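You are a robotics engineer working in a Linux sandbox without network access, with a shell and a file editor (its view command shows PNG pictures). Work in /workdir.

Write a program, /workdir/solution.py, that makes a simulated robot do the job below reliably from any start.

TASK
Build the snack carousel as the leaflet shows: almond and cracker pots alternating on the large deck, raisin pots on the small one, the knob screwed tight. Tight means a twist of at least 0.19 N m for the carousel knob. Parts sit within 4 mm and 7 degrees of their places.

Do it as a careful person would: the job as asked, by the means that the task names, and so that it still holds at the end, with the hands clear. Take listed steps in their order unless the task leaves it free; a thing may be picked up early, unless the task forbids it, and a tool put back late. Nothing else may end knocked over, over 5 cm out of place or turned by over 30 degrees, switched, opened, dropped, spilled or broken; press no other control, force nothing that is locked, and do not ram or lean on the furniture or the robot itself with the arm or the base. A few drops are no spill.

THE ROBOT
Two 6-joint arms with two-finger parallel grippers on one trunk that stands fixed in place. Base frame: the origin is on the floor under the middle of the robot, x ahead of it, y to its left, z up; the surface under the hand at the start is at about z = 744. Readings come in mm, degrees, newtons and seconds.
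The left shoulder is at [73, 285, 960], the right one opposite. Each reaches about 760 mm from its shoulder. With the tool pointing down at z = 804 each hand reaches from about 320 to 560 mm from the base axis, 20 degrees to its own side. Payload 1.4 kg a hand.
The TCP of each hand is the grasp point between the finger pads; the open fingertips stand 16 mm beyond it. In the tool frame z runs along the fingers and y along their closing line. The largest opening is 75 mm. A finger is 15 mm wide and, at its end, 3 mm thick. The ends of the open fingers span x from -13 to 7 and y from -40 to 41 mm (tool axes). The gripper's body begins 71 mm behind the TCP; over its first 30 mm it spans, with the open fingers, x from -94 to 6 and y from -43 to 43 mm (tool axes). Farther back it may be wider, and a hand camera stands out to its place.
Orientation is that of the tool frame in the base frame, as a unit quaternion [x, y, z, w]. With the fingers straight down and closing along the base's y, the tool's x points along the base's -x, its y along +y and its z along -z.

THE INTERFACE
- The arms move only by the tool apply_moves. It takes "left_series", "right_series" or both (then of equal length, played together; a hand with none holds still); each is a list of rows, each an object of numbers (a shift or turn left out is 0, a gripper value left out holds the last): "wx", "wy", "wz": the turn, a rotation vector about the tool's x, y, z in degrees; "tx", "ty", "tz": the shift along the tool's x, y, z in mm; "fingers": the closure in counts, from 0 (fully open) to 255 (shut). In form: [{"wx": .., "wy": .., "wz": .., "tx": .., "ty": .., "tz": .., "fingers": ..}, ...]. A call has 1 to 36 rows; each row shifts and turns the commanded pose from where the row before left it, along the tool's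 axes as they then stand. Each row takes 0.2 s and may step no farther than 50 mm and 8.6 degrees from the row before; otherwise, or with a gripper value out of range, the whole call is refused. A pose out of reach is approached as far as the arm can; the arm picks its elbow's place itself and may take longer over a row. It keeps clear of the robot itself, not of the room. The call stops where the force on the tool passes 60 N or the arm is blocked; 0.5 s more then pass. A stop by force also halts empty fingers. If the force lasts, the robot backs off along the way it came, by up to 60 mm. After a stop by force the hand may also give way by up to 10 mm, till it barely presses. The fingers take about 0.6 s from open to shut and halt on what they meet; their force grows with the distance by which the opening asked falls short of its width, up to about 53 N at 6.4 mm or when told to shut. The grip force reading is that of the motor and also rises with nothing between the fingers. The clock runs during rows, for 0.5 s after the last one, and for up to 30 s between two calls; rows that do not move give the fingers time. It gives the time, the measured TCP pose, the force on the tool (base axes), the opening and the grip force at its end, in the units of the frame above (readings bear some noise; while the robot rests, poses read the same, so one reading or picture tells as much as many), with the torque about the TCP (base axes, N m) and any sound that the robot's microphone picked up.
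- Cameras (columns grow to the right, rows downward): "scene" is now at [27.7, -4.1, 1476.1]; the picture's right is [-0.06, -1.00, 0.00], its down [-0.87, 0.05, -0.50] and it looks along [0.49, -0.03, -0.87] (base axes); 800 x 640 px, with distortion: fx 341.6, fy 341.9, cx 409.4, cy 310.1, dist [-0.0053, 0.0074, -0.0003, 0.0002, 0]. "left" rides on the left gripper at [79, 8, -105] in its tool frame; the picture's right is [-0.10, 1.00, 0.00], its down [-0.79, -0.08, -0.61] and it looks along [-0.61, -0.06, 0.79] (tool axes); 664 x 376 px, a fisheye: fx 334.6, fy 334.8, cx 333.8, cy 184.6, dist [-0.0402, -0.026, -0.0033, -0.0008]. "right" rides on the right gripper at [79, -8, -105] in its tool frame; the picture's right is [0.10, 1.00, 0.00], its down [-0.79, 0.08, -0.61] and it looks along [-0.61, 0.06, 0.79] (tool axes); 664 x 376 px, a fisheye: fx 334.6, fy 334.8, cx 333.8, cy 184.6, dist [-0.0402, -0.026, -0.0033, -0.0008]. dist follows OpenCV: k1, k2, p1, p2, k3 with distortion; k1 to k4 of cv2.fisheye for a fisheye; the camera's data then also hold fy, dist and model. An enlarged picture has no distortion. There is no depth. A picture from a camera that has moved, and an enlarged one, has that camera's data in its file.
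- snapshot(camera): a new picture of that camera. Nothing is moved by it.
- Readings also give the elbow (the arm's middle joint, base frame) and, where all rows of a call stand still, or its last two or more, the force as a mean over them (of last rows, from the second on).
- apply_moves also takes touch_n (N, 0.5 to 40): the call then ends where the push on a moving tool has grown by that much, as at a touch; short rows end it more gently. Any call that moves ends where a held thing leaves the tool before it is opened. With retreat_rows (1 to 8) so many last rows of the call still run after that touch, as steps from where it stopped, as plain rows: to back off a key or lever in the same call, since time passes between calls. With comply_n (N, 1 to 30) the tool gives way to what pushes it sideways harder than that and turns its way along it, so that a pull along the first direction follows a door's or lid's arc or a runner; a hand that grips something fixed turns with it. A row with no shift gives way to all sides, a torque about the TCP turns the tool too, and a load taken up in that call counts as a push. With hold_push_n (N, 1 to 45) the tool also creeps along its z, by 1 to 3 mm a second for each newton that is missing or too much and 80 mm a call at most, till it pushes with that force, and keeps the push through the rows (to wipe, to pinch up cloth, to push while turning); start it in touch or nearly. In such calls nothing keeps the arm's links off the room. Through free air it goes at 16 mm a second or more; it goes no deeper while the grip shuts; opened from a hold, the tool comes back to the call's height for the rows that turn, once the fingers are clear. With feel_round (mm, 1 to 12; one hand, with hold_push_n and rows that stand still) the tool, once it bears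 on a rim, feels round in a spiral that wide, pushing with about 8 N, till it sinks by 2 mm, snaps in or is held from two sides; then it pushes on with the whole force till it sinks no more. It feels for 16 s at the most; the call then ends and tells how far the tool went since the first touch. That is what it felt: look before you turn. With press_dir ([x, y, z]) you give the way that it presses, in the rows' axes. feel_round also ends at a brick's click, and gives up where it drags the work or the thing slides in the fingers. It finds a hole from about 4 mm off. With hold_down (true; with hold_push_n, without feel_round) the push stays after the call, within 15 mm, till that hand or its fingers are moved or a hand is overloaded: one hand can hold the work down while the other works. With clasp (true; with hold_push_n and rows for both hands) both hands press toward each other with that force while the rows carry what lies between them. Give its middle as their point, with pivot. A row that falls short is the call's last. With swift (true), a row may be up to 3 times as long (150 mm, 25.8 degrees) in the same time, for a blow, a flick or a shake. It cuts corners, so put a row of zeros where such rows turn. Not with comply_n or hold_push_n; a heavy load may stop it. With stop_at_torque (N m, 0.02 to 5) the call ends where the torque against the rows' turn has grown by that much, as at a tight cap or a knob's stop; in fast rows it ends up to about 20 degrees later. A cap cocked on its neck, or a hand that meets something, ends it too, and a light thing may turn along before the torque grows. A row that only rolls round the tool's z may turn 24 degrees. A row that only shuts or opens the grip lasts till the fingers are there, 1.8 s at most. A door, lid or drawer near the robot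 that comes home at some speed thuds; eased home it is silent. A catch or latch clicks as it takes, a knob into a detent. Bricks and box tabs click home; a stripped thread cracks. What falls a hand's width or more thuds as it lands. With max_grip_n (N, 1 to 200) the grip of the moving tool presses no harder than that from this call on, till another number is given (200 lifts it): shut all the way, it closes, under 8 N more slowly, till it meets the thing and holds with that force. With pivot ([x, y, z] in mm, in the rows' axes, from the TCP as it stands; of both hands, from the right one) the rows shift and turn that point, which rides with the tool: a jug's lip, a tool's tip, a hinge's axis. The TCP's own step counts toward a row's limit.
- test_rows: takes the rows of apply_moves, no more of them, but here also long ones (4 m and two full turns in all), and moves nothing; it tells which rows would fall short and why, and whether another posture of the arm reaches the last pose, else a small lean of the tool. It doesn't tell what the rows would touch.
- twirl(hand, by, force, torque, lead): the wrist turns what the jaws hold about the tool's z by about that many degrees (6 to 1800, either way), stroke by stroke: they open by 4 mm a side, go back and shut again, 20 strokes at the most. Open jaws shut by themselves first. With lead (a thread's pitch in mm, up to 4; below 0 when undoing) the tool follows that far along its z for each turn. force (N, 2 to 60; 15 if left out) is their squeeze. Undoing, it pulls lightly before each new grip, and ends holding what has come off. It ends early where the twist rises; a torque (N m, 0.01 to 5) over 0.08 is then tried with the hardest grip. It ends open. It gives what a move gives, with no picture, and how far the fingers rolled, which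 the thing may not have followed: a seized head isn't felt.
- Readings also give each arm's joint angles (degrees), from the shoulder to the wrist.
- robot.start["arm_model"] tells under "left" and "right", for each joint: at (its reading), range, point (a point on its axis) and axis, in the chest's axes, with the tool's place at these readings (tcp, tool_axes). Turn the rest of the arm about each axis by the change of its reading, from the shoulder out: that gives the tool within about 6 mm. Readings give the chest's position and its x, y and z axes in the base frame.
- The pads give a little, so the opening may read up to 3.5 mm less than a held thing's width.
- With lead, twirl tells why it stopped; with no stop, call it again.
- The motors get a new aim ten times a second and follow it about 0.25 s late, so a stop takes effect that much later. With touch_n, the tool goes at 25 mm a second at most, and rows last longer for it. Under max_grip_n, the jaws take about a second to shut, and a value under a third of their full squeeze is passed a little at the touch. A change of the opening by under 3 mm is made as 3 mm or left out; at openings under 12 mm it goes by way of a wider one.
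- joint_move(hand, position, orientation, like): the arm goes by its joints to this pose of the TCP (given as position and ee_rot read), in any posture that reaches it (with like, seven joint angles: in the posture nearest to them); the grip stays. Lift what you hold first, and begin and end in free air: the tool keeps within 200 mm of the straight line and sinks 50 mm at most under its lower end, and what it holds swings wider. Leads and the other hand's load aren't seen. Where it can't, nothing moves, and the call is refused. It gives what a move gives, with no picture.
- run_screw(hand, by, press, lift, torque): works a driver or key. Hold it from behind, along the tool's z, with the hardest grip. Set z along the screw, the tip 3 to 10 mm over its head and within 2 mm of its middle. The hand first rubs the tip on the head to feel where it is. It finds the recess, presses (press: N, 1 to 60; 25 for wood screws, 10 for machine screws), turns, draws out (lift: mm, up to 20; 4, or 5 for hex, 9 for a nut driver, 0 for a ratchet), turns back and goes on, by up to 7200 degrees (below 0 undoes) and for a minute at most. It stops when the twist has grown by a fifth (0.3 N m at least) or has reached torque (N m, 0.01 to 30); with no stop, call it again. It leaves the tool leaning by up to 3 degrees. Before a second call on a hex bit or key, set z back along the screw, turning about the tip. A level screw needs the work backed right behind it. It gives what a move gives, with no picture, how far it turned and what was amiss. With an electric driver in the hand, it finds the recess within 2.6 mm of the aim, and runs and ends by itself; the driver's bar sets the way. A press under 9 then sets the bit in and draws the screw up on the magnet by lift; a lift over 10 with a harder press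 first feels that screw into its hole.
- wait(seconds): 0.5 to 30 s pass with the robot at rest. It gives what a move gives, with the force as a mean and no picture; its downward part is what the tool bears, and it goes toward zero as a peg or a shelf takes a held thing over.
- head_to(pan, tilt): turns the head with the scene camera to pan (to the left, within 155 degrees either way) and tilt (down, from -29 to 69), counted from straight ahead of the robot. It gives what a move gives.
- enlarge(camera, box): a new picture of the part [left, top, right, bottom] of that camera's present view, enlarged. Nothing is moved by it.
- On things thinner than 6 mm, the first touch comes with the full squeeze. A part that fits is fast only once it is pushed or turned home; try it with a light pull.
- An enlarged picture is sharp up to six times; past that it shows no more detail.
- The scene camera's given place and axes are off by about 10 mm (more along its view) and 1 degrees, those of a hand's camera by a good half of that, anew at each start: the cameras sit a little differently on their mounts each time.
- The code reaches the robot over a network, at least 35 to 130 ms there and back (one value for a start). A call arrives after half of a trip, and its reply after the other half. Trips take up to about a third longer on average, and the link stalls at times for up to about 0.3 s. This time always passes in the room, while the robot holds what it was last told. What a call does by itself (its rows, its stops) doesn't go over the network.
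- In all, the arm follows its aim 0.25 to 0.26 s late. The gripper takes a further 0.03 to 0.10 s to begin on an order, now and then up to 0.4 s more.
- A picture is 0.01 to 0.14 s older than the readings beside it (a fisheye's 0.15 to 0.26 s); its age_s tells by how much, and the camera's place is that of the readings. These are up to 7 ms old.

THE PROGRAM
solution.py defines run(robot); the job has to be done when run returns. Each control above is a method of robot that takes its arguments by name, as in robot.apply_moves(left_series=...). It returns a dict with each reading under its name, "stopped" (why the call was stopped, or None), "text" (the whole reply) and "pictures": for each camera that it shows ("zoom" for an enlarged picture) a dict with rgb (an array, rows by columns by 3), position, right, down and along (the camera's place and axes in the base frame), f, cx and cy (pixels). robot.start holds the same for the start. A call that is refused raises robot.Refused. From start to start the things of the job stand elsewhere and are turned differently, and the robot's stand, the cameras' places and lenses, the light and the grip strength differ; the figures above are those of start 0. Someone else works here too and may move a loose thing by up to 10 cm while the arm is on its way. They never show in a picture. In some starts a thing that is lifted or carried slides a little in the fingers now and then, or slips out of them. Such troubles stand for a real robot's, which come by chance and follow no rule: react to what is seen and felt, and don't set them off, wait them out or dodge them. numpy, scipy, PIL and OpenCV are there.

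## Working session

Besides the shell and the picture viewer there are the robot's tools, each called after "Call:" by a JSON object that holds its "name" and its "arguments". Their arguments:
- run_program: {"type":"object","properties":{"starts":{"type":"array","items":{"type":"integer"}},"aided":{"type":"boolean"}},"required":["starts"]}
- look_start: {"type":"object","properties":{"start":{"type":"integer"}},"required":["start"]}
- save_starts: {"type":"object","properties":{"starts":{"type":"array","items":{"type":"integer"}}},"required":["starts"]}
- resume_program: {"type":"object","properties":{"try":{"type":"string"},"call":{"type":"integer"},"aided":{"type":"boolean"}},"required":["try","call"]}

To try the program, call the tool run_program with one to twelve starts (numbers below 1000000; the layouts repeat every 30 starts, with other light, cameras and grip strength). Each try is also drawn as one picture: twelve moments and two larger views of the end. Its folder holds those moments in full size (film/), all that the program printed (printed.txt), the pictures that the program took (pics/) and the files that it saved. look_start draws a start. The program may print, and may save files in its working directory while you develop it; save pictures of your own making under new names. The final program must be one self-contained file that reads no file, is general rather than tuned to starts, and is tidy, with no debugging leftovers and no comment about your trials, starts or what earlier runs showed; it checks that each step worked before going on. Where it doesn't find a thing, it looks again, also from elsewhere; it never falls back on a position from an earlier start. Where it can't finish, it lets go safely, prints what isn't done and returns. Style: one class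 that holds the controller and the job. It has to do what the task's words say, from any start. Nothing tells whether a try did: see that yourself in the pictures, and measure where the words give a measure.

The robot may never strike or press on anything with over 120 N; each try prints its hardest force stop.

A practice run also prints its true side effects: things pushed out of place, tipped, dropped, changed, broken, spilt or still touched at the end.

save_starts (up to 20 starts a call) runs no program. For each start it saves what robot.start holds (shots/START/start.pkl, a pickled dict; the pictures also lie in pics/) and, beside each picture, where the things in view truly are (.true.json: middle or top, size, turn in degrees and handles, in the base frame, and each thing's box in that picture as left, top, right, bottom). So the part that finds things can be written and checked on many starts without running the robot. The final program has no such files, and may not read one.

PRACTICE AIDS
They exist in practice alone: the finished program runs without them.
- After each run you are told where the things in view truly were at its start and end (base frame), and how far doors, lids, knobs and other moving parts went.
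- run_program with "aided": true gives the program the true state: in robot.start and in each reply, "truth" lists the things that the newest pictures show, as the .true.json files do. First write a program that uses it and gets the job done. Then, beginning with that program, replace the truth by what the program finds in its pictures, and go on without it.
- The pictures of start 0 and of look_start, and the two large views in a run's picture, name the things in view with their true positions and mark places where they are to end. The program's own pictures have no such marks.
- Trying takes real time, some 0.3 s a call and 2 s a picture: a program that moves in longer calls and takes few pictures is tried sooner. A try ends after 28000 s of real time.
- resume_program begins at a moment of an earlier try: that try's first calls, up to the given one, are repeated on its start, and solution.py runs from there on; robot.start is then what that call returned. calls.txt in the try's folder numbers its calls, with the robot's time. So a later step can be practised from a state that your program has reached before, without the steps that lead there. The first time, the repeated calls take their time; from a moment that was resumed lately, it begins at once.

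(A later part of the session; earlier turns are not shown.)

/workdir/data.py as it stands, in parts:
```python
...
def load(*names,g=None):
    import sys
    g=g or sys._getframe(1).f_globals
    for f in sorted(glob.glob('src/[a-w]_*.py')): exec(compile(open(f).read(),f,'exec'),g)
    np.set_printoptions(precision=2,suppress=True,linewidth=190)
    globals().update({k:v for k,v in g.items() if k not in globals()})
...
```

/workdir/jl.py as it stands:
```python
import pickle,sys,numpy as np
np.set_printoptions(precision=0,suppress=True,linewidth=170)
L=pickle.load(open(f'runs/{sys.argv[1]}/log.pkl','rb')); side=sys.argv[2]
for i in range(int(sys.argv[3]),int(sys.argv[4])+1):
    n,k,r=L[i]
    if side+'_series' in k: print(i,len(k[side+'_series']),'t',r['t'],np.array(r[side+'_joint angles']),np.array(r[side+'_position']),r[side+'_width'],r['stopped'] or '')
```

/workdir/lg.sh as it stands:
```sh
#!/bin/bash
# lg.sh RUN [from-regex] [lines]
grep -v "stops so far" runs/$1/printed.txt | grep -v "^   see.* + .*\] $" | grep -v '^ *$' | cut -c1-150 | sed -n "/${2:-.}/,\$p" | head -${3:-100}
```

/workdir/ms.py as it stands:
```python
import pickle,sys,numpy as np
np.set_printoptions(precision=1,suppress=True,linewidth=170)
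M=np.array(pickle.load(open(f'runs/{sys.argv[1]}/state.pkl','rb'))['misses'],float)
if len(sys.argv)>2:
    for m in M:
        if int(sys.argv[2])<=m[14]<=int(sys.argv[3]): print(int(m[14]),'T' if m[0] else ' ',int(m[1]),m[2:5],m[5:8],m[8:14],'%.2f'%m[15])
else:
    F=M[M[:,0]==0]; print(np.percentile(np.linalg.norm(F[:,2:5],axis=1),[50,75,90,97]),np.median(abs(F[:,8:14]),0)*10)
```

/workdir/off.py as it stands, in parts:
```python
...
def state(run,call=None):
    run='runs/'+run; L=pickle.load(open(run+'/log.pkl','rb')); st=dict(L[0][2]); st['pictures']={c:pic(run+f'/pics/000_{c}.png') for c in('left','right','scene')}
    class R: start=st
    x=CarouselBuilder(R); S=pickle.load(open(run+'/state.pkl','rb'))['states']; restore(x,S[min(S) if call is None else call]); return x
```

```bash
cd /workdir && cat src/a_kin.py | sed -n 95,290p
```

```text
    turn = Rotation.from_matrix(a[:3, :3].T @ b[:3, :3]).as_rotvec()
    return frame(a[:3, :3] @ Rotation.from_rotvec(turn * share).as_matrix(),
                 a[:3, 3] + share * (b[:3, 3] - a[:3, 3]))


def line_of_poses(a, b, step, step_degrees):
    count = max(norm(b[:3, 3] - a[:3, 3]) / step,
                norm(turn_of(a[:3, :3].T @ b[:3, :3])) / step_degrees)
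    count = max(1, int(np.ceil(count - 1e-6)))
    return [blend(a, b, (i + 1) / count) for i in range(count)]


# -------------------------------------------------------------------- arms


class Kinematics:
    """Closed-form kinematics of one arm. Joints: yaw, shoulder, elbow, wrist pitch, wrist yaw, roll."""

    def __init__(self, side, model, chest):
        point, axis = np.array(model["point"]) + chest, np.array(model["axis"])
        self.sign = 1.0 if side == "right" else -1.0
        self.limits = np.delete(np.array(model["range"]), 2, axis=0)
        self.base = np.append(point[0, :2], point[1, 2])
        self.shoulder = norm(point[1] - self.base)
        self.upper = norm(point[3] - point[1])
        self.fore = norm(point[4] - point[3])
        self.bend = np.radians(model["at"][3] - angle_between(point[3] - point[1], point[4] - point[3]))
        wrist = point[5] + axis[5] * np.dot(point[6] - point[5], axis[5])
        self.link = norm(wrist - point[4])
        self.wrist_in_tool = np.array(model["tool_axes"]) @ (wrist - chest - model["tcp"])

    def solve(self, poses):
        """Joint angles for many poses, and how far the elbow is from being stretched (degrees)."""
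        rot, z = poses[:, :3, :3], poses[:, :3, 2]
        wrist = poses[:, :3, 3] + rot @ self.wrist_in_tool
        yaw = np.arctan2(wrist[:, 1] - self.base[1], wrist[:, 0] - self.base[0])
        out = np.stack([np.cos(yaw), np.sin(yaw), 0 * yaw], 1)
        side = np.cross(UP, out)
        sideways = np.sum(z * side, 1)
        link = unit(z - sideways[:, None] * side)
        pitch = np.arctan2(np.sum(link * out, 1), link[:, 2]) % (2 * np.pi)
        knuckle = wrist - self.link * link - self.base
        ahead, high = np.sum(knuckle * out, 1) - self.shoulder, knuckle[:, 2]
        cosine = (ahead ** 2 + high ** 2 - self.upper ** 2 - self.fore ** 2) / (2 * self.upper * self.fore)
        fold = np.arccos(np.clip(cosine, -1, 0.94))
        lift = np.arctan2(ahead, high) - np.arctan2(self.fore * np.sin(fold), self.upper + self.fore * np.cos(fold))
        rest_x = np.cross(side, link)
        roll = np.arctan2(np.sum(np.cross(rest_x, rot[:, :, 0]) * z, 1), np.sum(rest_x * rot[:, :, 0], 1))
        joints = np.stack([self.sign * yaw, lift, fold + self.bend, pitch - lift - fold - self.bend,
                           np.pi / 2 - self.sign * np.arcsin(np.clip(sideways, -1, 1)), self.sign * roll], 1)
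        return np.degrees(joints), np.degrees(fold) - 200 * np.maximum(cosine - 0.94, 0)

    def chain(self, joints):
        """Tool poses for many joint angles, and the places of shoulder, elbow, knuckle and wrist."""
        yaw, lift, fold, pitch, swing, roll = np.radians(joints).T[..., None]
        out = np.hstack([np.cos(yaw), self.sign * np.sin(yaw), 0 * yaw])
        side = np.cross(UP, out)

        def ray(angle):
            return np.sin(angle) * out + np.cos(angle) * UP

        link = ray(lift + fold + pitch)
        steps = [self.shoulder * out, self.upper * ray(lift), self.fore * ray(lift + fold - self.bend), self.link * link]
        places = self.base + np.cumsum(np.stack(steps, 1), 1)
        z = np.sin(swing) * link + self.sign * np.cos(swing) * side
        rest_x = np.cross(side, link)
        x = np.cos(roll) * rest_x + self.sign * np.sin(roll) * np.cross(z, rest_x)
        rot = np.stack([x, np.cross(z, x), z], 2)
        return frame(rot, places[:, 3] - rot @ self.wrist_in_tool), places

    def torques(self, joints, load):
        """What the weight of the links and of a load (kg) puts on the four middle joints, in N m."""
        poses, places = self.chain(joints)
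        shoulder, elbow, knuckle, wrist = places.transpose(1, 0, 2)
        x, _, z, tip = poses[:, :3].transpose(2, 0, 1)
        side = unit(np.cross(UP, shoulder - self.base))
        masses = [(1.3, (shoulder + elbow) / 2), (1.0, (elbow + knuckle) / 2), (0.4, 0.3 * knuckle + 0.7 * wrist),
                  (1.1, wrist + 64 * z + 6 * x), (load, tip)]
        levers = np.stack([sum(mass * (place - places[:, i]) for mass, place in masses[i:]) for i in range(4)], 1)
        axes = np.stack([side, side, side, self.sign * unit(np.cross(side, z))], 1)
        return np.sum(np.cross(levers, -0.00981 * UP) * axes, 2)


class Arm:
    """What one arm reads and was told, with a model of how far it truly is from that.

    The model's values: shift and turn of the arm's base, joint offsets, sag per torque, play of the
    first joint, and shift and turn of the camera on its mount."""

    TYPICAL = np.r_[0, 0, 0, 0, -0.9, 0, 0, 0, 0.7, 0, 0, 0, 0.06, -0.1, 0.97, 1.35, -0.12, np.zeros(6)]
    SPREAD = np.r_[[15] * 3, [0.7] * 3, [1] * 3, [2.5] * 3, 0.1, 0.15, 0.4, 0.5, 0.06, [0.7] * 3, [0.2] * 3]
    WANDER = np.r_[np.zeros(6), [0.04] * 3, [0.08] * 3, np.zeros(11)]
    FRICTION = np.array([0.14, 0.3, 0.1, 0.07, 0.12, 0.17])  # Degrees by which each joint stops short.
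    GIVE = np.array([0.716, 0.716, 5.73, 5.73])  # Degrees by which the four middle joints yield to 1 N m of a load.

    def __init__(self, side, start):
        self.side = side
        self.kinematics = Kinematics(side, start["arm_model"][side], np.array(start["chest position"]))
        self.errors = self.TYPICAL.copy()
        self.angles, self.held = None, None
        self.slack = self.lead = self.bias = self.load = self.drift = 0.0
        self.read(start)
        self.command = self.reading
        self.mount = inverse(self.reading) @ View(start["pictures"][side]).pose

    def read(self, reply):
        self.reading = frame(Rotation.from_quat(reply[self.side + "_ee_rot"]).as_matrix(), reply[self.side + "_position"])
        self.width = reply[self.side + "_width"]
        self.torque = np.array(reply[self.side + "_wrist_torque"])
        self.force = np.array(reply[self.side + "_ft_force"])
        angles = np.delete(reply[self.side + "_joint angles"], 2)
        # The angles come rounded; the tool's pose gives the finer digits.
        poses = self.kinematics.chain(angles + 0.1 * np.eye(7, 6, -1))[0]
        weights = np.array([1, 1, 1, 0.6, 0.6, 0.6])
        slopes = difference(poses[1:], poses[0]) / 0.1 * weights
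        angles += np.linalg.solve(slopes @ slopes.T + 3 * np.eye(6), slopes @ (difference(self.reading, poses[0]) * weights))
        if self.angles is not None:
            self.slack = np.clip(self.slack + (angles[0] - self.angles[0]) / 0.11, -1, 1)
        self.angles = angles

    def adjust(self, change):
        self.errors = self.errors + change

    def deviation(self, joints, errors, slack):
        """How far the true joint angles lie from the read ones."""
        sag = errors[..., 12:16] * self.kinematics.torques(joints, self.load)
        return errors[..., 6:12] + np.column_stack([errors[..., 16] * slack + 0 * sag[:, 0], sag, 0 * sag[:, 0]])

    def cameras(self, angles, slack, errors):
        """True poses of the hand's camera at these readings, for many values of the model."""
        joints = angles + errors[:, 6:12]
        tools = self.kinematics.chain(angles + self.deviation(joints, errors, slack))[0]
        bases = shifted(turn_about(self.kinematics.base, rotation(errors[:, 3:6])), errors[:, :3])
        return bases @ tools @ frame(rotation(errors[:, 20:]) @ self.mount[:3, :3], self.mount[:3, 3] + errors[:, 17:20])

    def camera(self, view):
        """The true pose of the camera for a view, and its slopes by the model's values."""
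        poses = self.cameras(view.angles, view.slack, self.errors + 0.01 * np.eye(24, 23, -1))
        return poses[0], difference(poses[1:], poses[0]).T / 0.01

    @property
    def base(self):
        return nudge(self.kinematics.base, self.errors[:6])

    @property
    def lens(self):
        """The camera's true pose in the tool frame."""
        return nudge(self.mount[:3, 3], self.errors[17:]) @ self.mount

    @property
    def joints(self):
        return self.angles + self.deviation(self.angles[None] + self.errors[6:12], self.errors, self.slack)[0]

    @property
    def tool(self):
        return self.chain(self.joints[None])[0][0]

    @property
    def carried(self):
        """The held part as it is in the room."""
        return self.held.at(self.tool @ self.held.pose)

    def spans(self, part):
        """Whether the fingers stand as far apart as this part is wide."""
        return abs(self.width + 1 - part.girth) < 4

    def chain(self, joints):
        poses, places = self.kinematics.chain(joints)
        return self.base @ poses, carry(self.base, places)

    def solve(self, poses):
        """True joint angles for true tool poses, and the room left to the nearest limit (degrees)."""
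        joints, fold = self.kinematics.solve(inverse(self.base) @ poses)
        low, high = self.kinematics.limits.T
        offsets = self.errors[6:12]
        room = np.minimum(joints - low - np.maximum(offsets, 0), high + np.minimum(offsets, 0) - joints).min(1)
        return joints, np.minimum(room - 2, (fold - 22) / 2)

    def commands(self, tools, press=0):
        """The poses to ask for so that the tool truly goes through these, pressing down with so many newtons,
        and the angles to expect at the end."""
        aim, asked, rate = self.angles, [], 0.3 if press or self.load < 0 else 0.09
        for joints in self.solve(np.array(tools))[0][:, None]:
            self.load += np.clip((self.held.mass if self.held else 0) - press / 9.81 - self.load, -rate, rate)
            last, aim = aim, (joints - self.deviation(joints, self.errors, self.slack))[0]
            self.lead = np.clip(self.lead + 4 * (aim - last), -self.FRICTION, self.FRICTION)
            give = self.GIVE * (self.kinematics.torques(joints, self.load) - self.kinematics.torques(joints, 0))[0]
            asked.append(aim + self.lead + self.bias - np.pad(give, 1))
        return self.kinematics.chain(np.clip(asked, *(self.kinematics.limits + [0.5, -0.5]).T))[0], aim
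```

```bash
cd /workdir && cat > rd.py <<'E'
"""rd.py RUN side a b : readings"""
import sys,pickle,numpy as np
L=pickle.load(open('runs/'+sys.argv[1]+'/log.pkl','rb')); s=sys.argv[2]
for n in range(int(sys.argv[3]),int(sys.argv[4])+1):
    name,k,r=L[n]
    if s+'_position' in r and name!='wait':
        print(n,name[:5],len(k.get(s+'_series',[])),r[s+'_position'],'w',r[s+'_width'],'g',r[s+'_grip_force'],'F',r[s+'_ft_force'],'T',r[s+'_wrist_torque'],(r['stopped'] or '')[:20])
E
python3 rd.py 021_start66 left 635 690; for s in 60 76 86; do echo == $s; grep -E "wrench|stroke" runs/021_start$s/printed.txt | tail -7 | cut -c1-150; grep strokes runs/021_start$s/printed.txt; done
```

```text
635 apply 1 [513.2, 42.2, 944.6] w 53.8 g 0.0 F [1.5, -1.8, -0.5] T [0.01, -0.01, -0.01] 
636 apply 5 [512.0, 43.9, 944.6] w 35.0 g 50.0 F [0.4, -1.0, 0.6] T [-0.04, -0.14, -0.02] 
637 apply 8 [509.7, 41.6, 931.4] w 34.7 g 48.9 F [-0.5, 3.1, 20.4] T [0.02, -0.13, -0.02] 
638 apply 36 [517.2, 51.6, 927.7] w 34.7 g 49.2 F [-3.8, -0.4, 20.9] T [0.05, -0.09, 0.09] 
639 apply 2 [517.8, 51.0, 927.2] w 34.7 g 49.5 F [-2.0, -0.6, 19.7] T [-0.12, -0.06, 0.02] 
640 apply 8 [518.6, 48.6, 934.9] w 34.7 g 49.0 F [2.0, -0.6, -0.1] T [-0.15, -0.1, -0.06] 
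641 apply 3 [522.3, 49.3, 943.6] w 53.6 g 0.0 F [0.0, 0.1, 0.5] T [0.05, 0.01, 0.02] 
642 apply 22 [513.9, 42.8, 944.8] w 53.6 g 0.1 F [-2.2, 3.1, -0.6] T [0.0, 0.06, -0.01] 
643 apply 1 [512.4, 41.6, 944.6] w 53.6 g 0.1 F [0.5, -0.7, 0.9] T [0.01, 0.03, -0.02] 
644 apply 5 [511.2, 43.1, 944.2] w 35.0 g 49.8 F [0.0, 0.5, 0.4] T [-0.08, 0.06, -0.04] 
645 apply 8 [509.3, 41.6, 931.6] w 35.2 g 49.2 F [0.1, 0.8, 19.9] T [0.09, -0.07, -0.05] 
646 apply 36 [516.9, 52.4, 927.0] w 34.7 g 49.6 F [-3.6, -1.6, 19.7] T [0.01, -0.11, 0.13] 
647 apply 2 [517.4, 52.1, 926.5] w 34.7 g 48.9 F [-2.5, -0.2, 19.5] T [-0.24, 0.1, 0.01] 
648 apply 8 [518.8, 49.9, 933.8] w 34.7 g 49.6 F [-3.2, 0.3, -0.2] T [0.01, -0.24, -0.02] 
649 apply 3 [521.1, 48.6, 940.8] w 53.8 g 0.1 F [2.2, -0.4, -0.6] T [0.06, -0.02, 0.0] 
652 apply 22 [514.3, 44.3, 942.6] w 53.8 g 0.0 F [4.2, -6.1, -0.5] T [-0.01, 0.0, 0.02] 
655 apply 1 [511.8, 43.6, 942.1] w 53.8 g 0.1 F [1.9, -3.1, 0.9] T [0.02, 0.03, 0.0] 
656 apply 5 [511.1, 43.5, 942.1] w 35.0 g 50.1 F [-0.4, 0.4, 0.0] T [-0.02, 0.0, -0.01] 
657 apply 8 [509.0, 41.6, 929.6] w 34.7 g 49.6 F [0.6, 1.0, 20.7] T [0.07, -0.12, -0.04] 
658 apply 36 [513.4, 48.7, 932.9] w 35.0 g 50.0 F [-4.9, 2.7, 3.7] T [0.08, -0.23, -0.01] stopped in row 23 (l
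659 joint 0 [513.2, 47.9, 933.8] w 35.0 g 49.8 F [-2.0, 1.6, 0.7] T [0.06, -0.01, 0.05] 
660 apply 12 [507.4, 51.6, 922.6] w 35.0 g 50.1 F [3.2, -4.1, 17.8] T [-0.04, -0.17, 0.18] 
661 apply 1 [507.2, 51.8, 922.4] w 35.0 g 49.9 F [4.4, -5.2, 16.7] T [0.04, -0.04, 0.36] 
662 apply 1 [507.0, 52.0, 921.4] w 35.0 g 49.5 F [4.0, -4.4, 16.1] T [0.03, 0.03, 0.34] 
663 apply 1 [507.0, 52.1, 920.6] w 34.7 g 49.6 F [3.6, -3.9, 16.4] T [0.04, -0.08, 0.23] 
664 apply 1 [507.4, 52.8, 919.7] w 34.7 g 49.2 F [2.0, -4.1, 15.7] T [0.05, -0.17, 0.2] 
665 apply 1 [507.4, 53.5, 919.0] w 34.7 g 49.1 F [1.3, -3.4, 17.6] T [0.07, -0.2, 0.2] 
666 apply 1 [507.1, 53.5, 917.8] w 34.5 g 48.0 F [3.4, -3.8, 15.5] T [-0.03, -0.03, -0.02] 
667 apply 1 [507.2, 53.5, 916.6] w 34.3 g 46.6 F [5.0, -4.0, 14.1] T [0.01, -0.08, -0.04] 
668 apply 1 [507.4, 53.7, 915.7] w 34.0 g 46.0 F [4.8, -4.6, 15.7] T [0.02, -0.07, 0.04] 
669 apply 8 [513.1, 51.7, 927.2] w 34.0 g 45.9 F [2.1, -1.8, -0.1] T [0.12, -0.04, -0.02] 
670 apply 3 [516.8, 51.8, 933.9] w 54.1 g 0.1 F [1.8, -1.5, -1.9] T [0.02, -0.01, 0.01] 
671 apply 15 [512.4, 45.0, 944.6] w 54.1 g 0.0 F [-4.1, 6.6, -1.1] T [0.04, -0.01, -0.01] 
674 apply 1 [511.3, 43.8, 944.8] w 54.1 g 0.1 F [0.0, -0.5, -0.1] T [0.0, -0.01, 0.01] 
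675 apply 5 [511.0, 44.1, 944.6] w 34.7 g 50.0 F [0.2, 0.4, -0.3] T [0.02, 0.06, -0.13] 
676 apply 8 [509.3, 42.4, 931.1] w 35.0 g 49.5 F [1.5, 1.1, 19.3] T [-0.02, -0.16, -0.18] 
677 apply 36 [513.4, 46.4, 931.6] w 34.5 g 48.5 F [-0.6, 5.5, -0.1] T [0.06, -0.14, -0.14] stopped in row 5 (le
678 joint 0 [514.0, 47.3, 931.9] w 34.5 g 48.1 F [-0.6, 2.5, 0.0] T [0.01, 0.03, -0.04] 
679 apply 11 [510.5, 44.8, 923.6] w 34.3 g 48.1 F [1.8, 2.0, 19.5] T [-0.07, 0.01, -0.02] 
680 apply 1 [510.7, 45.3, 921.6] w 34.3 g 47.5 F [3.5, -0.8, 17.8] T [-0.03, -0.07, 0.26] 
681 apply 1 [511.3, 45.5, 920.3] w 34.0 g 46.0 F [1.7, -0.4, 17.8] T [-0.03, -0.06, 0.34] 
682 apply 1 [510.7, 46.0, 916.0] w 34.3 g 46.6 F [4.9, -0.4, 15.5] T [0.05, 0.05, 0.14] 
683 apply 1 [510.6, 45.8, 913.2] w 33.8 g 45.3 F [6.1, -1.4, 14.4] T [0.13, 0.13, 0.2] 
684 apply 1 [509.7, 46.6, 910.5] w 33.8 g 45.0 F [8.3, -3.5, 15.2] T [0.23, 0.26, 0.32] 
685 apply 1 [509.7, 46.2, 909.3] w 33.6 g 44.0 F [8.0, -2.1, 14.7] T [0.0, 0.24, 0.11] 
686 apply 1 [510.2, 46.4, 908.8] w 33.4 g 43.5 F [7.2, -1.7, 13.3] T [0.04, 0.11, 0.26] 
687 apply 1 [509.3, 46.7, 908.1] w 33.1 g 42.7 F [9.4, -2.4, 13.9] T [0.07, 0.27, 0.2] 
688 apply 8 [512.1, 47.1, 918.6] w 33.1 g 42.3 F [4.0, 0.1, -0.7] T [-0.17, -0.05, 0.06] 
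689 apply 3 [511.1, 48.6, 930.4] w 54.1 g 0.0 F [0.8, 0.9, -1.2] T [-0.09, 0.0, -0.02] 
690 apply 6 [509.7, 43.1, 941.4] w 54.1 g 0.0 F [-4.1, 6.7, -1.3] T [0.01, 0.03, -0.02] 
== 60
   stroke gap 3.9 turned 142 [-2.5  3.  -9.2  1.6  1.3 -0. ] [-20. -32.   2.] [-3.6  2.3 17.8]
   stroke gap 3.3 turned 142 [ -3.3   3.1 -14.6   1.9   1.7  -0.2] [ -5. -17.   7.] [-2.7  0.1 16.4]
   stroke gap 3.3 turned 142 [ -2.5   2.  -11.8   1.4   1.1   0. ] [  2. -13.   7.] [-1.3 -0.6 19.1]
      wrench [34. 33. 31. 31. 33. 33. 33. 30.] [ -3.7   3.9 -19.6   2.6   2.9   1.6]
   stroke gap 2.6 turned 149 [ -3.7   3.9 -19.6   2.6   2.9   1.6] [-14. -22.  30.] [-3.7 -0.2 13.6]
      wrench [26. 37. 39. 37. 37. 46. 42. 40.] [-0.7  5.4 -7.8  1.2  0.3  2.3]
   stroke gap 2.0 turned 20 [-0.7  5.4 -7.8  1.2  0.3  2.3] [27. -5. 40.] [ 1.2 -2.  19.3]
   strokes left 142.5 25.000000000000004
== 76
   stroke gap 5.4 turned 142 [-1.1  0.8 -0.2  0.5 -0.5 -0.6] [-13. -16.   6.] [-2.3 -0.3  5.9]
   stroke gap 4.8 turned 142 [-2.1  2.3 -4.9  1.2  0.2 -0.5] [-14. -21.  -1.] [-2.7  0.2 20.9]
   stroke gap 4.4 turned 142 [-2.9  1.4 -6.2  1.5 -0.  -1.1] [ -6. -35.   0.] [-0.8 -0.9 21.9]
   stroke gap 4.0 turned 142 [-2.5  1.8 -6.4  1.8 -0.2 -1.4] [-24. -53.  -2.] [-4.9  1.5 19.7]
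   stroke gap 3.5 turned 142 [-3.4  2.  -6.8  1.9  0.4 -1. ] [-11. -64.   2.] [-4.   0.6 19.4]
      wrench [38. 54. 58. 58.] [-0.7  4.5 -5.4  1.9  1.1  3.1]
   stroke gap 3.0 turned 100 [-0.7  4.5 -5.4  1.9  1.1  3.1] [ -3. -42.  58.] [-2.  -0.3 22.4]
   strokes left 142.5 34.999999999999986
== 86
   stroke gap 5.6 turned 135 [-1.4  0.1 -4.2  0.2  0.7  0. ] [6. 0. 4.] [-1.9 -5.   3.4]
   stroke gap 5.1 turned 135 [-1.1  0.1 -0.9 -0.1  0.3 -0.1] [  6. -10.   6.] [-3.3 -4.6  4.1]
   stroke gap 4.8 turned 135 [-1.5 -0.1 -5.5  0.2  1.1  0.2] [-7. -7.  6.] [-1.5 -2.8 19.2]
   stroke gap 4.1 turned 135 [-1.6  0.1 -5.2  0.1  1.2  0.5] [-16.  11.   6.] [-0.5 -1.9 19.4]
   stroke gap 3.5 turned 135 [-1.9  0.1 -4.8  0.1  1.2  0.5] [-14.  -4.  10.] [-1.  -1.2 20. ]
      wrench [36. 26. 47. 45. 52. 33. 48. 53.] [-4.1  5.4 -8.3 -0.6  1.6  2.8]
   stroke gap 3.1 turned 111 [-4.1  5.4 -8.3 -0.6  1.6  2.8] [ 2. -7. 53.] [-0.6 -2.8 19.6]
   strokes right 135.0 54.99999999999998
```

```bash
cd /workdir && export OMP_NUM_THREADS=1 OPENBLAS_NUM_THREADS=1 && python3 rd.py 021_start70 right 838 856; python3 rd.py 021_start70 left 857 870; python3 - <<'E'
import pickle,numpy as np
np.set_printoptions(precision=1,suppress=True)
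S=pickle.load(open('runs/021_start70/state.pkl','rb'))['states']
for c,d in S.items(): print(c,d['stack'][0][1][:3,3],end=' | ')
E
grep -n -i "mass" src/b_shapes.py; sed -n 1,50p src/b_shapes.py; cat show.py
```

```text
838 apply 1 [600.9, -25.9, 918.0] w 54.5 g 0.0 F [6.4, 0.7, 0.7] T [0.01, 0.07, 0.06] 
839 apply 5 [601.2, -26.6, 917.4] w 35.5 g 50.8 F [-2.4, -1.9, 0.4] T [0.03, -0.17, -0.02] 
840 apply 8 [599.2, -29.4, 906.9] w 35.5 g 51.0 F [-2.7, -1.5, 23.9] T [-0.14, -0.3, -0.07] 
841 apply 30 [601.2, -21.3, 911.8] w 35.5 g 51.1 F [-3.2, -2.7, 23.5] T [0.22, -0.22, 0.07] 
842 apply 8 [605.9, -20.5, 920.8] w 35.5 g 51.2 F [6.0, 5.0, 0.1] T [-0.08, 0.01, -0.08] 
843 apply 3 [604.8, -25.8, 920.9] w 54.5 g 0.0 F [-0.3, -0.7, -0.2] T [0.05, 0.01, 0.02] 
844 apply 18 [601.7, -28.0, 915.9] w 54.5 g 0.1 F [-8.1, -1.1, -0.5] T [-0.01, 0.01, -0.06] 
845 apply 1 [602.2, -25.2, 916.2] w 54.5 g 0.0 F [2.7, 0.8, 0.1] T [0.03, 0.03, 0.01] 
846 apply 5 [604.3, -25.9, 916.4] w 35.5 g 50.9 F [0.4, 0.9, -0.2] T [-0.02, 0.11, 0.0] 
847 apply 8 [601.2, -27.8, 906.3] w 35.5 g 50.7 F [-1.2, -2.0, 24.3] T [-0.13, -0.29, 0.02] 
848 apply 30 [603.9, -22.2, 906.9] w 35.5 g 50.6 F [-8.3, -3.7, 5.0] T [0.01, 0.05, -0.07] stopped in row 13 (r
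849 joint 0 [603.8, -21.9, 908.2] w 35.5 g 50.8 F [-0.4, 0.0, 1.2] T [-0.04, 0.05, -0.02] 
850 apply 13 [602.5, -23.0, 906.6] w 35.5 g 51.3 F [-8.6, -4.0, 4.1] T [-0.05, 0.09, -0.03] stopped in row 13 (r
851 joint 0 [602.6, -21.9, 908.4] w 35.5 g 50.8 F [1.8, 1.2, 1.5] T [-0.13, 0.34, 0.0] 
852 apply 3 [602.2, -22.7, 907.4] w 46.3 g 0.1 F [-0.8, -0.4, -0.1] T [-0.01, 0.02, 0.01] 
853 apply 9 [574.4, -38.5, 866.4] w 46.3 g 0.0 F [1.2, 0.0, -1.9] T [0.03, -0.03, 0.04] 
854 apply 19 [208.7, -340.0, 1169.2] w 46.3 g 0.0 F [0.9, 1.2, 0.5] T [-0.02, 0.01, -0.03] 
858 apply 20 [518.5, 17.2, 936.4] w 54.7 g 0.0 F [-5.8, -0.2, -0.3] T [0.05, 0.01, 0.01] 
861 apply 17 [524.2, 7.2, 918.5] w 54.7 g 0.1 F [-2.6, 0.5, -0.3] T [0.04, 0.0, -0.01] 
864 apply 18 [597.1, -24.8, 936.6] w 54.7 g 0.0 F [-2.3, 2.4, -0.4] T [-0.03, 0.0, -0.04] 
867 apply 3 [597.3, -24.9, 936.7] w 65.8 g 0.0 F [-0.1, -0.6, 0.6] T [0.01, -0.02, 0.01] 
868 apply 4 [598.0, -24.7, 954.2] w 65.8 g 0.1 F [0.1, -0.8, -0.6] T [-0.04, -0.03, -0.01] 
869 apply 19 [222.8, 338.4, 1170.9] w 65.8 g 0.2 F [0.2, -0.3, 2.4] T [0.05, -0.01, 0.03] 
77 [606.5 -20.2 740.2] | 135 [605.8 -18.2 740.4] | 201 [608.5 -19.  740.5] | 228 [609.2 -18.9 740.5] | 254 [608.8 -19.3 740.5] | 291 [608.6 -19.4 740.5] | 336 [608.9 -19.4 740.5] | 361 [608.8 -19.1 740.5] | 384 [608.7 -19.7 740.5] | 408 [608.7 -19.9 740.6] | 453 [608.9 -20.  740.6] | 486 [608.8 -20.2 740.6] | 512 [608.  -18.6 740.6] | 541 [607.2 -19.4 740.6] | 566 [607.6 -19.9 740.6] | 597 [610.  -20.2 740.6] | 601 [610.  -20.7 740.6] | 653 [609.7 -20.1 740.6] | 684 [609.3 -19.8 740.6] | 851 [611.4 -16.5 740.6] | 866 [614.2 -13.2 740.6] | 923 [656.4 -25.3 740.6] | 981 [656.4 -25.4 740.6] | 1039 [656.4 -25.4 740.6] | 1097 [656.4 -25.4 740.6] | 1156 [656.4 -25.4 740.6] | 1217 [656.4 -25.4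 740.6] | 31:MASSES = {"large deck": 0.27, "small deck": 0.16, "almond pot": 0.07, "cracker pot": 0.07, "raisin pot": 0.04,
54:    def mass(self):
55:        return MASSES.get(self.kind, 0.01) * self.scale ** 3
# ------------------------------------------------------------------- parts
# Every part is a set of drums (x, y, bottom, top, radius below, radius above, bore), in mm at scale 1.

POTS = ("almond pot", "cracker pot", "raisin pot")
DECKS = ("large deck", "small deck")
WASHERS = ("bearing", "long spacer", "short spacer", "collar")


def ring_of(count, distance, drum):
    angles = 2 * np.pi * np.arange(count) / count
    return [(distance * np.cos(a), distance * np.sin(a), *drum) for a in angles]


LARGE_POT = [(0, 0, 48, 60, 24, 24, 0), (0, 0, 0, 48, 23.2, 23.2, 0)]
DRUMS = {kind: np.array(drums, float) for kind, drums in {
    "almond pot": LARGE_POT,
    "cracker pot": LARGE_POT,
    "raisin pot": [(0, 0, 34.2, 46, 20, 20, 0), (0, 0, 0, 34.2, 19, 19, 0)],
    "bearing": [(0, 0, 8.4, 12, 23.9, 23.9, 5.3), (0, 0, 0, 3.6, 23.9, 23.9, 5.3), (0, 0, 3.9, 8.1, 22.5, 22.5, 5.3)],
    "long spacer": [(0, 0, 0, 40, 12, 12, 5.3)],
    "short spacer": [(0, 0, 0, 18, 12, 12, 5.3)],
    "collar": [(0, 0, 0, 9.4, 14.3, 14.3, 5.35)],
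    "knob": [(0, 0, 19.5, 34, 19, 19, 0), (0, 0, 34, 40, 19, 13, 0), (0, 0, 14, 19.5, 12.5, 19, 0),
             (0, 0, 0, 14, 11, 11, 4.3)],
    "large deck": [(0, 0, 0, 7.4, 101, 101, 5.35), (0, 0, 7.9, 38, 15, 15, 5.35),
                   *ring_of(6, 70, (7.8, 13.8, 28.55, 28.55, 25.45))],
    "small deck": [(0, 0, 0, 7.4, 78, 78, 5.35), (0, 0, 7.9, 34, 15, 15, 5.35),
                   *ring_of(3, 50, (7.8, 13.8, 24.55, 24.55, 21.45))],
    "foot": [(0, 0, 0, 20, 75, 75, 0), (0, 0, 20, 172, 5, 5, 0), (0, 0, 172, 186, 3.8, 3.8, 0)],
}.items()}
MASSES = {"large deck": 0.27, "small deck": 0.16, "almond pot": 0.07, "cracker pot": 0.07, "raisin pot": 0.04,
          "bearing": 0.08, "knob": 0.04}
TOP, BOTTOM, BORE_TOP, BORE_BOTTOM, FLANK = range(5)


class Part:
    """A part at a pose; its origin is the middle of its underside, its z the axis."""

    def __init__(self, kind, pose, scale):
        self.kind, self.pose, self.scale = kind, pose, scale

    @classmethod
    def around(cls, kind, middle, axis, scale):
        part = cls(kind, frame(aligning(UP, axis), middle), scale)
        return part.at(shifted(part.pose, -part.axis * part.height / 2))

    def at(self, pose):
        return Part(self.kind, pose, self.scale)

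    def adjust(self, change):
"""show.py RUN n1 n2 ... : pictures of those calls with the believed outlines -> m.png"""
import sys; from data import *; load()
run=sys.argv[1]; run=run if run.startswith('runs') else glob.glob('runs/%s*'%run)[0]
L=pickle.load(open(run+'/log.pkl','rb')); S=pickle.load(open(run+'/state.pkl','rb')); F=pics(run)
ns=[i for i,(n,k,r) in enumerate(L) if i and r['pictures']]; F=dict(zip(ns[::-1],F[::-1]))
ims=[]
for n in map(int,sys.argv[2:]):
    v=View(pic(F[n])); im=v.rgb.copy()
    if n in S['views']:
        v.pose=S['views'][n][0]; v.blocked=np.unpackbits(S["views"][n][2])[:v.blocked.size].reshape(v.blocked.shape); im=draw(v,[Part(*p) for p in S['views'][n][1]]); im[v.blocked>0,0]+=25
    k=664/max(im.shape[:2]); im=cv2.resize(im,None,fx=k,fy=k,interpolation=cv2.INTER_AREA)
    cv2.putText(im,str(n),(5,20),0,.7,(255,255,0),2); ims.append(im)
tile(ims,min(len(ims),2 if len(ims)<7 else 3))
```

```bash
cd /workdir && export OMP_NUM_THREADS=1 OPENBLAS_NUM_THREADS=1 && python3 jl.py 021_start70 right 844 855; python3 jl.py 021_start70 left 857 870; python3 ms.py 021_start70 850 870; python3 - <<'E'
import pickle,numpy as np
L=pickle.load(open('runs/021_start70/log.pkl','rb'))
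print(L[0][2]['arm_model']['left']['range'])
for n in (853,858,861): print(n,[l for l in L[n][2]['text'].split('\n') if not l.startswith(('left_','right_'))]); print(np.array([[r.get(k) for k in('tx','ty','tz','wx','wy','wz')] for r in list(L[n][1].values())[0]]).round(1)[-9:])
E
python3 show.py 021_start70 860 863 866
```

```text
844 18 t 1520.6 [ 14.  60.   0.  48.  31.  30. -38.] [602. -28. 916.] 54.5 
845 1 t 1521.5 [ 14.  60.   0.  48.  30.  30. -37.] [602. -25. 916.] 54.5 
846 5 t 1523.3 [ 14.  60.   0.  48.  30.  30. -37.] [604. -26. 916.] 35.5 
847 8 t 1525.5 [ 14.  60.   0.  48.  31.  31. -38.] [601. -28. 906.] 35.5 
848 30 t 1530.2 [ 24.  40.   0.  92. -18.  77.  -2.] [604. -22. 907.] 35.5 stopped in row 13 (right hand): the torque grew by the amount asked; the commanded pose is now the measured one
850 13 t 1534.8 [ 24.  40.   0.  92. -18.  77.  -2.] [602. -23. 907.] 35.5 stopped in row 13 (right hand): the arm was blocked; the commanded pose is now the measured one
852 3 t 1537.1 [ 24.  40.   0.  92. -17.  77.  -2.] [602. -23. 907.] 46.3 
853 9 t 1539.6 [23. 40.  0. 91. -4. 77. -2.] [574. -38. 866.] 46.3 
854 19 t 1544.1 [-14. -39.   0.  90.  82.  92.   4.] [ 209. -340. 1169.] 46.3 
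858 20 t 1550.2 [ 16.  64.   0.  34.  78.  18. -88.] [518.  17. 936.] 54.7 
861 17 t 1555.5 [ 17.  66.   0.  34.  73.  18. -84.] [524.   7. 918.] 54.7 
864 18 t 1561.1 [ 40.  47.   0.  74.  -4. 133.  21.] [597. -25. 937.] 54.7 
867 3 t 1563.7 [ 40.  47.   0.  74.  -5. 133.  21.] [597. -25. 937.] 65.8 
868 4 t 1565.1 [ 40.  46.   0.  72.  -1. 133.  21.] [598. -25. 954.] 65.8 
869 19 t 1569.6 [-14. -39.   0.  92.  78.  89.   1.] [ 223.  338. 1171.] 65.8 
853   5 [-26.8 -15.3 -83.5] [-5.9 13.2 -0.5] [-0.3  4.3  1.4  8.7  0.3  0. ] -0.74
854   18 [ 3.9 -0.7 15.9] [-0.9 -4.7 -0.7] [ 0.6 -1.1 -1.2 -2.5  0.8  1.1] 0.00
858   20 [ 0.7 -0.   1.4] [-0.3 -0.5 -0. ] [-0.  -0.3  0.3 -0.3 -0.2 -0.3] 0.00
861   17 [-76.   22.7 -18.7] [-0.1 -0.2  0.1] [ 0.  -0.2  0.  -0.3 -0.1  0.2] 0.00
864   18 [ 0.6 -1.6 -2.3] [ 0.8  0.2 -0.3] [ 0.1  0.6 -0.7  0.3  0.  -0.7] 0.00
868   4 [ 0.2 -0.3 -2.5] [ 0.5  0.3 -0.2] [-0.   0.4 -0.4  0.3 -0.1 -0.3] 0.00
869   19 [-1.5 -2.   1.8] [-0.  -0.5 -0.3] [ 0.5 -0.4 -0.2  0.2  0.1  0.3] 0.00
[[-148.0, 173.0], [-88.0, 118.0], [0.0, 0.0], [2.0, 175.0], [-88.0, 88.0], [2.0, 178.0], [-118.0, 118.0]]
853 ['t: 1539.6', "right joints allow a turn about the tool's z of: [120.0, -110.0]", 'chest position: [-0.0, 0.1, 959.9]', 'chest axes: [[1.0, 0.0, 0.0], [0.0, 1.0, 0.0], [0.0, 0.0, 1.0]]', 'head pan, tilt: [0.0, 57.1]', 'stops so far: 1']
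[[ 39.7   2.6  -9.7   0.1   7.2   1.6]
 [ 40.7   1.4  -4.6   0.1   7.2   1.6]
 [ 41.    0.3   0.6   0.1   7.2   1.6]
 [ 40.6  -0.9   5.7   0.1   7.2   1.6]
 [ 39.5  -2.   10.8   0.1   7.2   1.6]
 [-36.9   2.3 -11.8  -0.2  -5.8  -1.2]
 [-39.1   2.1 -12.4  -0.1  -5.8  -1.2]
 [-38.9   1.8 -10.6  -0.1  -5.8  -1.3]
 [-37.2   1.3  -7.8  -0.1  -5.8  -1.3]]
858 ['t: 1550.2', "left joints allow a turn about the tool's z of: [30.0, -10.0]", 'chest position: [-0.0, 0.1, 959.9]', 'chest axes: [[1.0, 0.0, 0.0], [0.0, 1.0, 0.0], [0.0, 0.0, 1.0]]', 'head pan, tilt: [0.0, 57.1]', 'stops so far: 1']
[[-8.8  5.5 29.5  5.2 -1.4  4.4]
 [-6.4  6.9 31.2  5.1 -1.8  4.4]
 [-3.5  8.  32.7  5.  -2.3  4.3]
 [-0.1  8.8 34.2  4.9 -2.8  4.2]
 [ 3.7  9.  35.4  4.6 -3.2  4.1]
 [ 7.9  8.6 36.1  4.3 -3.7  4. ]
 [12.1  7.1 35.4  3.8 -4.   3.8]
 [12.7  4.3 27.4  2.7 -3.4  2.9]
 [ 7.4  1.6 13.2  1.2 -1.8  1.4]]
861 ['t: 1555.5', "left joints allow a turn about the tool's z of: [30.0, 0.0]", 'chest position: [-0.0, 0.1, 959.9]', 'chest axes: [[1.0, 0.0, 0.0], [0.0, 1.0, 0.0], [0.0, 0.0, 1.0]]', 'head pan, tilt: [0.0, 57.1]', 'stops so far: 1']
[[ 1.1  0.4  0.9  0.   0.  -0. ]
 [ 1.1  0.4  0.8  0.   0.  -0. ]
 [ 1.1  0.4  0.8  0.   0.  -0. ]
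 [ 1.   0.4  0.8  0.   0.  -0. ]
 [ 1.   0.4  0.8  0.   0.  -0. ]
 [ 1.   0.4  0.8  0.   0.  -0. ]
 [ 1.   0.3  0.8  0.   0.  -0. ]
 [ 0.8  0.3  0.6  0.   0.  -0. ]
 [ 0.4  0.1  0.3  0.   0.  -0. ]]
```

View /workdir/m.png

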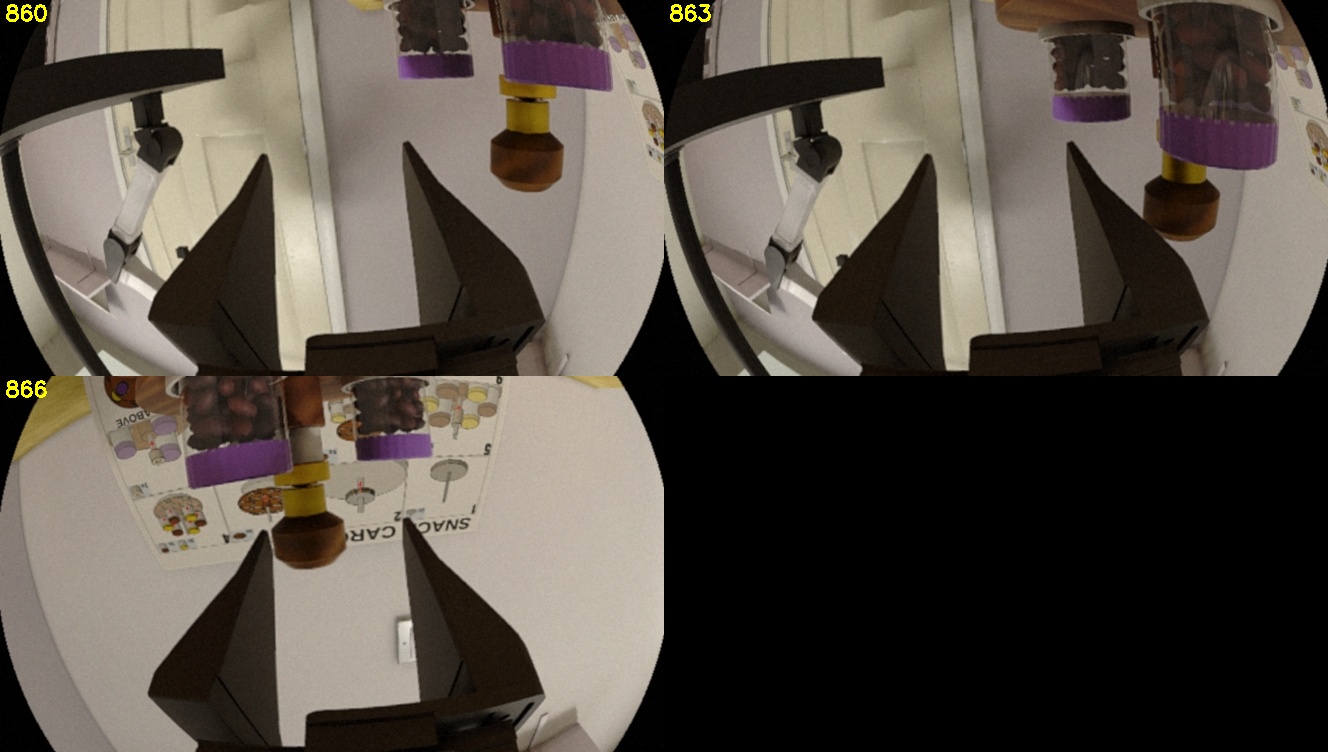

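```bash
cd /workdir && export OMP_NUM_THREADS=1 OPENBLAS_NUM_THREADS=1
./lg.sh 021_start60 "STEP large deck" 16; python3 jl.py 021_start60 right 108 125; sed -n 150,215p src/b_shapes.py; cat off.py
```

```text
STEP large deck 0 call 112 t 213.2
 plan right cracker pot [ 431. -103.  772.] tilt 13 lean 0 hold 0 cost 6.7 take 1.3 stops 1 (array([ 420., -180.,  777.]), array([0., 0., 1.]))
   !! call 118 the right forearm leant on something, up to 6 N [223.6, 336.8, 1167.4] [430.0, -98.2, 804.8] 233.1
   !! call 119 the right forearm leant on something, up to 5 N [223.7, 336.7, 1167.4] [431.0, -97.5, 804.0] 233.9
   !! call 121 the right forearm leant on something, up to 4 N [223.6, 336.8, 1167.4] [430.7, -98.2, 804.6] 237.2
  closed 44.7/45.6 [2.2 2.8 2.7]
   hold 126+0.78/0.7 [1.4 0.1 0.9] [-0.3  0.3  0. ]
   see 132 + cracker pot 0.57/1.00 [-0.2  0.3  0. ] low 0.57 cracker pot
 plan left large deck [369. 234. 767.] tilt 0 lean 30 hold 0 cost 3.6 take 2.7 stops 0 seat
  closed 27.9/28.5 [ 0.5  1.  -0.1]
   see 147 + almond pot 0.00/0.00 [-0.5  0.3 -0.2] low 0.60 bearing
   hold 147+0.75/0.7 150+0.85/1.0 144+0.89/0.6 [-1.8 -0.   0.2] [ 5.4 -0.  -9. ]
   peck [-0.7  0.5] [ 0.1  1.  -7.9]
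   peck [-0.3  0.2] [ 0.5  0.2 -8.1]
   slide [-0.1 -0.4  1.1] [-2.9  3.8 -1. ]
   slide [ 0.3 -0.2  1. ] [ 0.4 -0.9 -0.4]
114 24 t 228.7 [ 39.  46.   0.  75.  68. 100. -94.] [429. -94. 842.] 58.0 
117 4 t 231.3 [ 39.  46.   0.  78.  64. 100. -94.] [430. -96. 825.] 58.0 
118 6 t 233.1 [ 38.  48.   0.  80.  60. 100. -94.] [430. -98. 805.] 58.0 
119 1 t 233.9 [ 38.  48.   0.  81.  59. 100. -94.] [431. -98. 804.] 58.0 
120 1 t 234.7 [ 38.  48.   0.  81.  59. 100. -94.] [431. -98. 804.] 58.0 
121 7 t 237.2 [ 38.  48.   0.  81.  59. 100. -94.] [431. -98. 805.] 44.7 
122 4 t 238.6 [ 38.  47.   0.  79.  64. 100. -93.] [ 428. -103.  822.] 44.7 
123 7 t 240.7 [ 25.  32.   0.  99.  51.  90. -79.] [ 413. -186.  827.] 44.7 
124 1 t 241.5 [ 25.  33.   0.  98.  50.  90. -79.] [ 414. -183.  826.] 44.7 
                a = 2 * np.pi * np.arange(count) / count
                out = np.stack([np.cos(a), np.sin(a), 0 * a], 1)
                wall_seen = np.cos(a - bearing) > grazing
                points.append([x, y, z] + r * out)
                tangents.append(out[:, [1, 0, 2]] * [-1, 1, 0])
                tags.append(np.stack([0 * a + index, 0 * a + edge, (wall_seen != (edge >= BORE_TOP)) == face_seen], 1))
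            if abs(grazing) < 0.97:
                count = max(2, int((z1 - z0) * np.hypot(*unit(eye)[:2]) / spacing))
                for a in bearing + np.arccos(grazing) * np.array([-1, 1]):
                    out = np.array([np.cos(a), np.sin(a), 0])
                    along = (r1 - r0) * out + (z1 - z0) * UP
                    points.append([x, y, z0] + r0 * out + ((np.arange(count) + 0.5) / count)[:, None] * along)
                    tangents.append(np.tile(unit(along), (count, 1)))
                    tags.append(np.tile([index, FLANK, 0], (count, 1)))
        points, tangents, tags = np.vstack(points), np.vstack(tangents), np.vstack(tags).astype(int)
        seen = ~self.hides(points, eye)
        return points[seen], tangents[seen], tags[seen]


# -------------------------------------------------------------------- hand
# In the tool frame, with y counted outward from a finger's inner face.

FINGER_OUTLINE = np.array([(-47.6, 2.1, -32.2), (-17.1, 0, 1.35), (-4.2, -0.07, 15.38), (5.93, 0, 15.5),
                           (6.57, 2.6, 15.92), (6.45, 7.06, -8.6), (6.8, 7.6, -12.32), (6.8, 21.76, -46.22)])
# Rows of balls that fill a finger: z, radius, first x, last x, count.
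FINGER_ROWS = [(14.5, 1.5, -3.5, 4.5, 3), (9, 2, -8, 4, 3), (2, 2.6, -14, 3.5, 4), (-7, 3.6, -21, 2.5, 4),
               (-18, 5.3, -31, 0.7, 4), (-31, 8, -41, -2, 4), (-46, 11, -56, -5, 4), (-67, 12.5, -78, -6, 5)]
FINGER_BALLS = np.array([(x, r, z, r) for z, r, first, last, count in FINGER_ROWS
                         for x in np.linspace(first, last, count)])
BODY_BALLS = np.array([*((x, y, -82, 11) for x in (-83, -63, -44, -24, -5) for y in (-32, -16, 0, 16, 32)),
                       (-44, 0, -118, 36), (-78, 0, -105, 18), *((x, 0, -120, 7) for x in range(0, 71, 12)),
                       (86, 0, -113, 16)], float)
# Balls along the links: shares of shoulder, elbow, knuckle and wrist in their places, and their radii.
LINK_SHARES = np.array([(0.5, 0.5, 0, 0), (0.25, 0.75, 0, 0), *((0, 1 - s, s, 0) for s in np.arange(7) / 6),
                        (0, 0, 0.5, 0.5), (0, 0, 0, 1)])
LINK_RADII = np.array([40, 45, 60, 55, 50, 45, 42, 42, 45, 48, 48])


def hand_balls(arm, opening):
    """Balls (x, y, z, radius) that fill the hand and its camera."""
    finger = FINGER_BALLS + [0, opening / 2, 0, 0]
    body = BODY_BALLS.copy()
    body[:, 1] += arm.mount[1, 3] * np.clip(body[:, 0] / arm.mount[0, 3], 0, 1)
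    return np.vstack([finger, finger * [1, -1, 1, 1], body])


def arm_balls(arm, joints, balls):
    """Middles and radii of balls that fill the arm, led by the given ones that ride on the tool."""
    poses, places = arm.chain(joints)
    return np.concatenate([carry(poses, balls[:, :3]), LINK_SHARES @ places], 1), np.r_[balls[:, 3], LINK_RADII]


def finger_edges(opening):
    """Points along both fingers' outlines, as the hand's camera sees them, and their tangents."""
    points, tangents = [], []
    for a, b in zip(FINGER_OUTLINE, FINGER_OUTLINE[1:]):
        count = max(2, int(norm(b - a) / 3))
        points += [a + (b - a) * (i + 0.5) / count + [0, opening / 2, 0] for i in range(count)]
        tangents += [unit(b - a)] * count
    points, tangents = np.array(points), np.array(tangents)
    return np.vstack([points, points * [1, -1, 1]]), np.vstack([tangents, tangents * [-1, 1, -1]])


"""offline helper: x=state(run,call)"""
from data import *; load()
import time
exec(open('src/x_rec.py').read())
def state(run,call=None):
    run='runs/'+run; L=pickle.load(open(run+'/log.pkl','rb')); st=dict(L[0][2]); st['pictures']={c:pic(run+f'/pics/000_{c}.png') for c in('left','right','scene')}
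    class R: start=st
    x=CarouselBuilder(R); S=pickle.load(open(run+'/state.pkl','rb'))['states']; restore(x,S[min(S) if call is None else call]); return x
```

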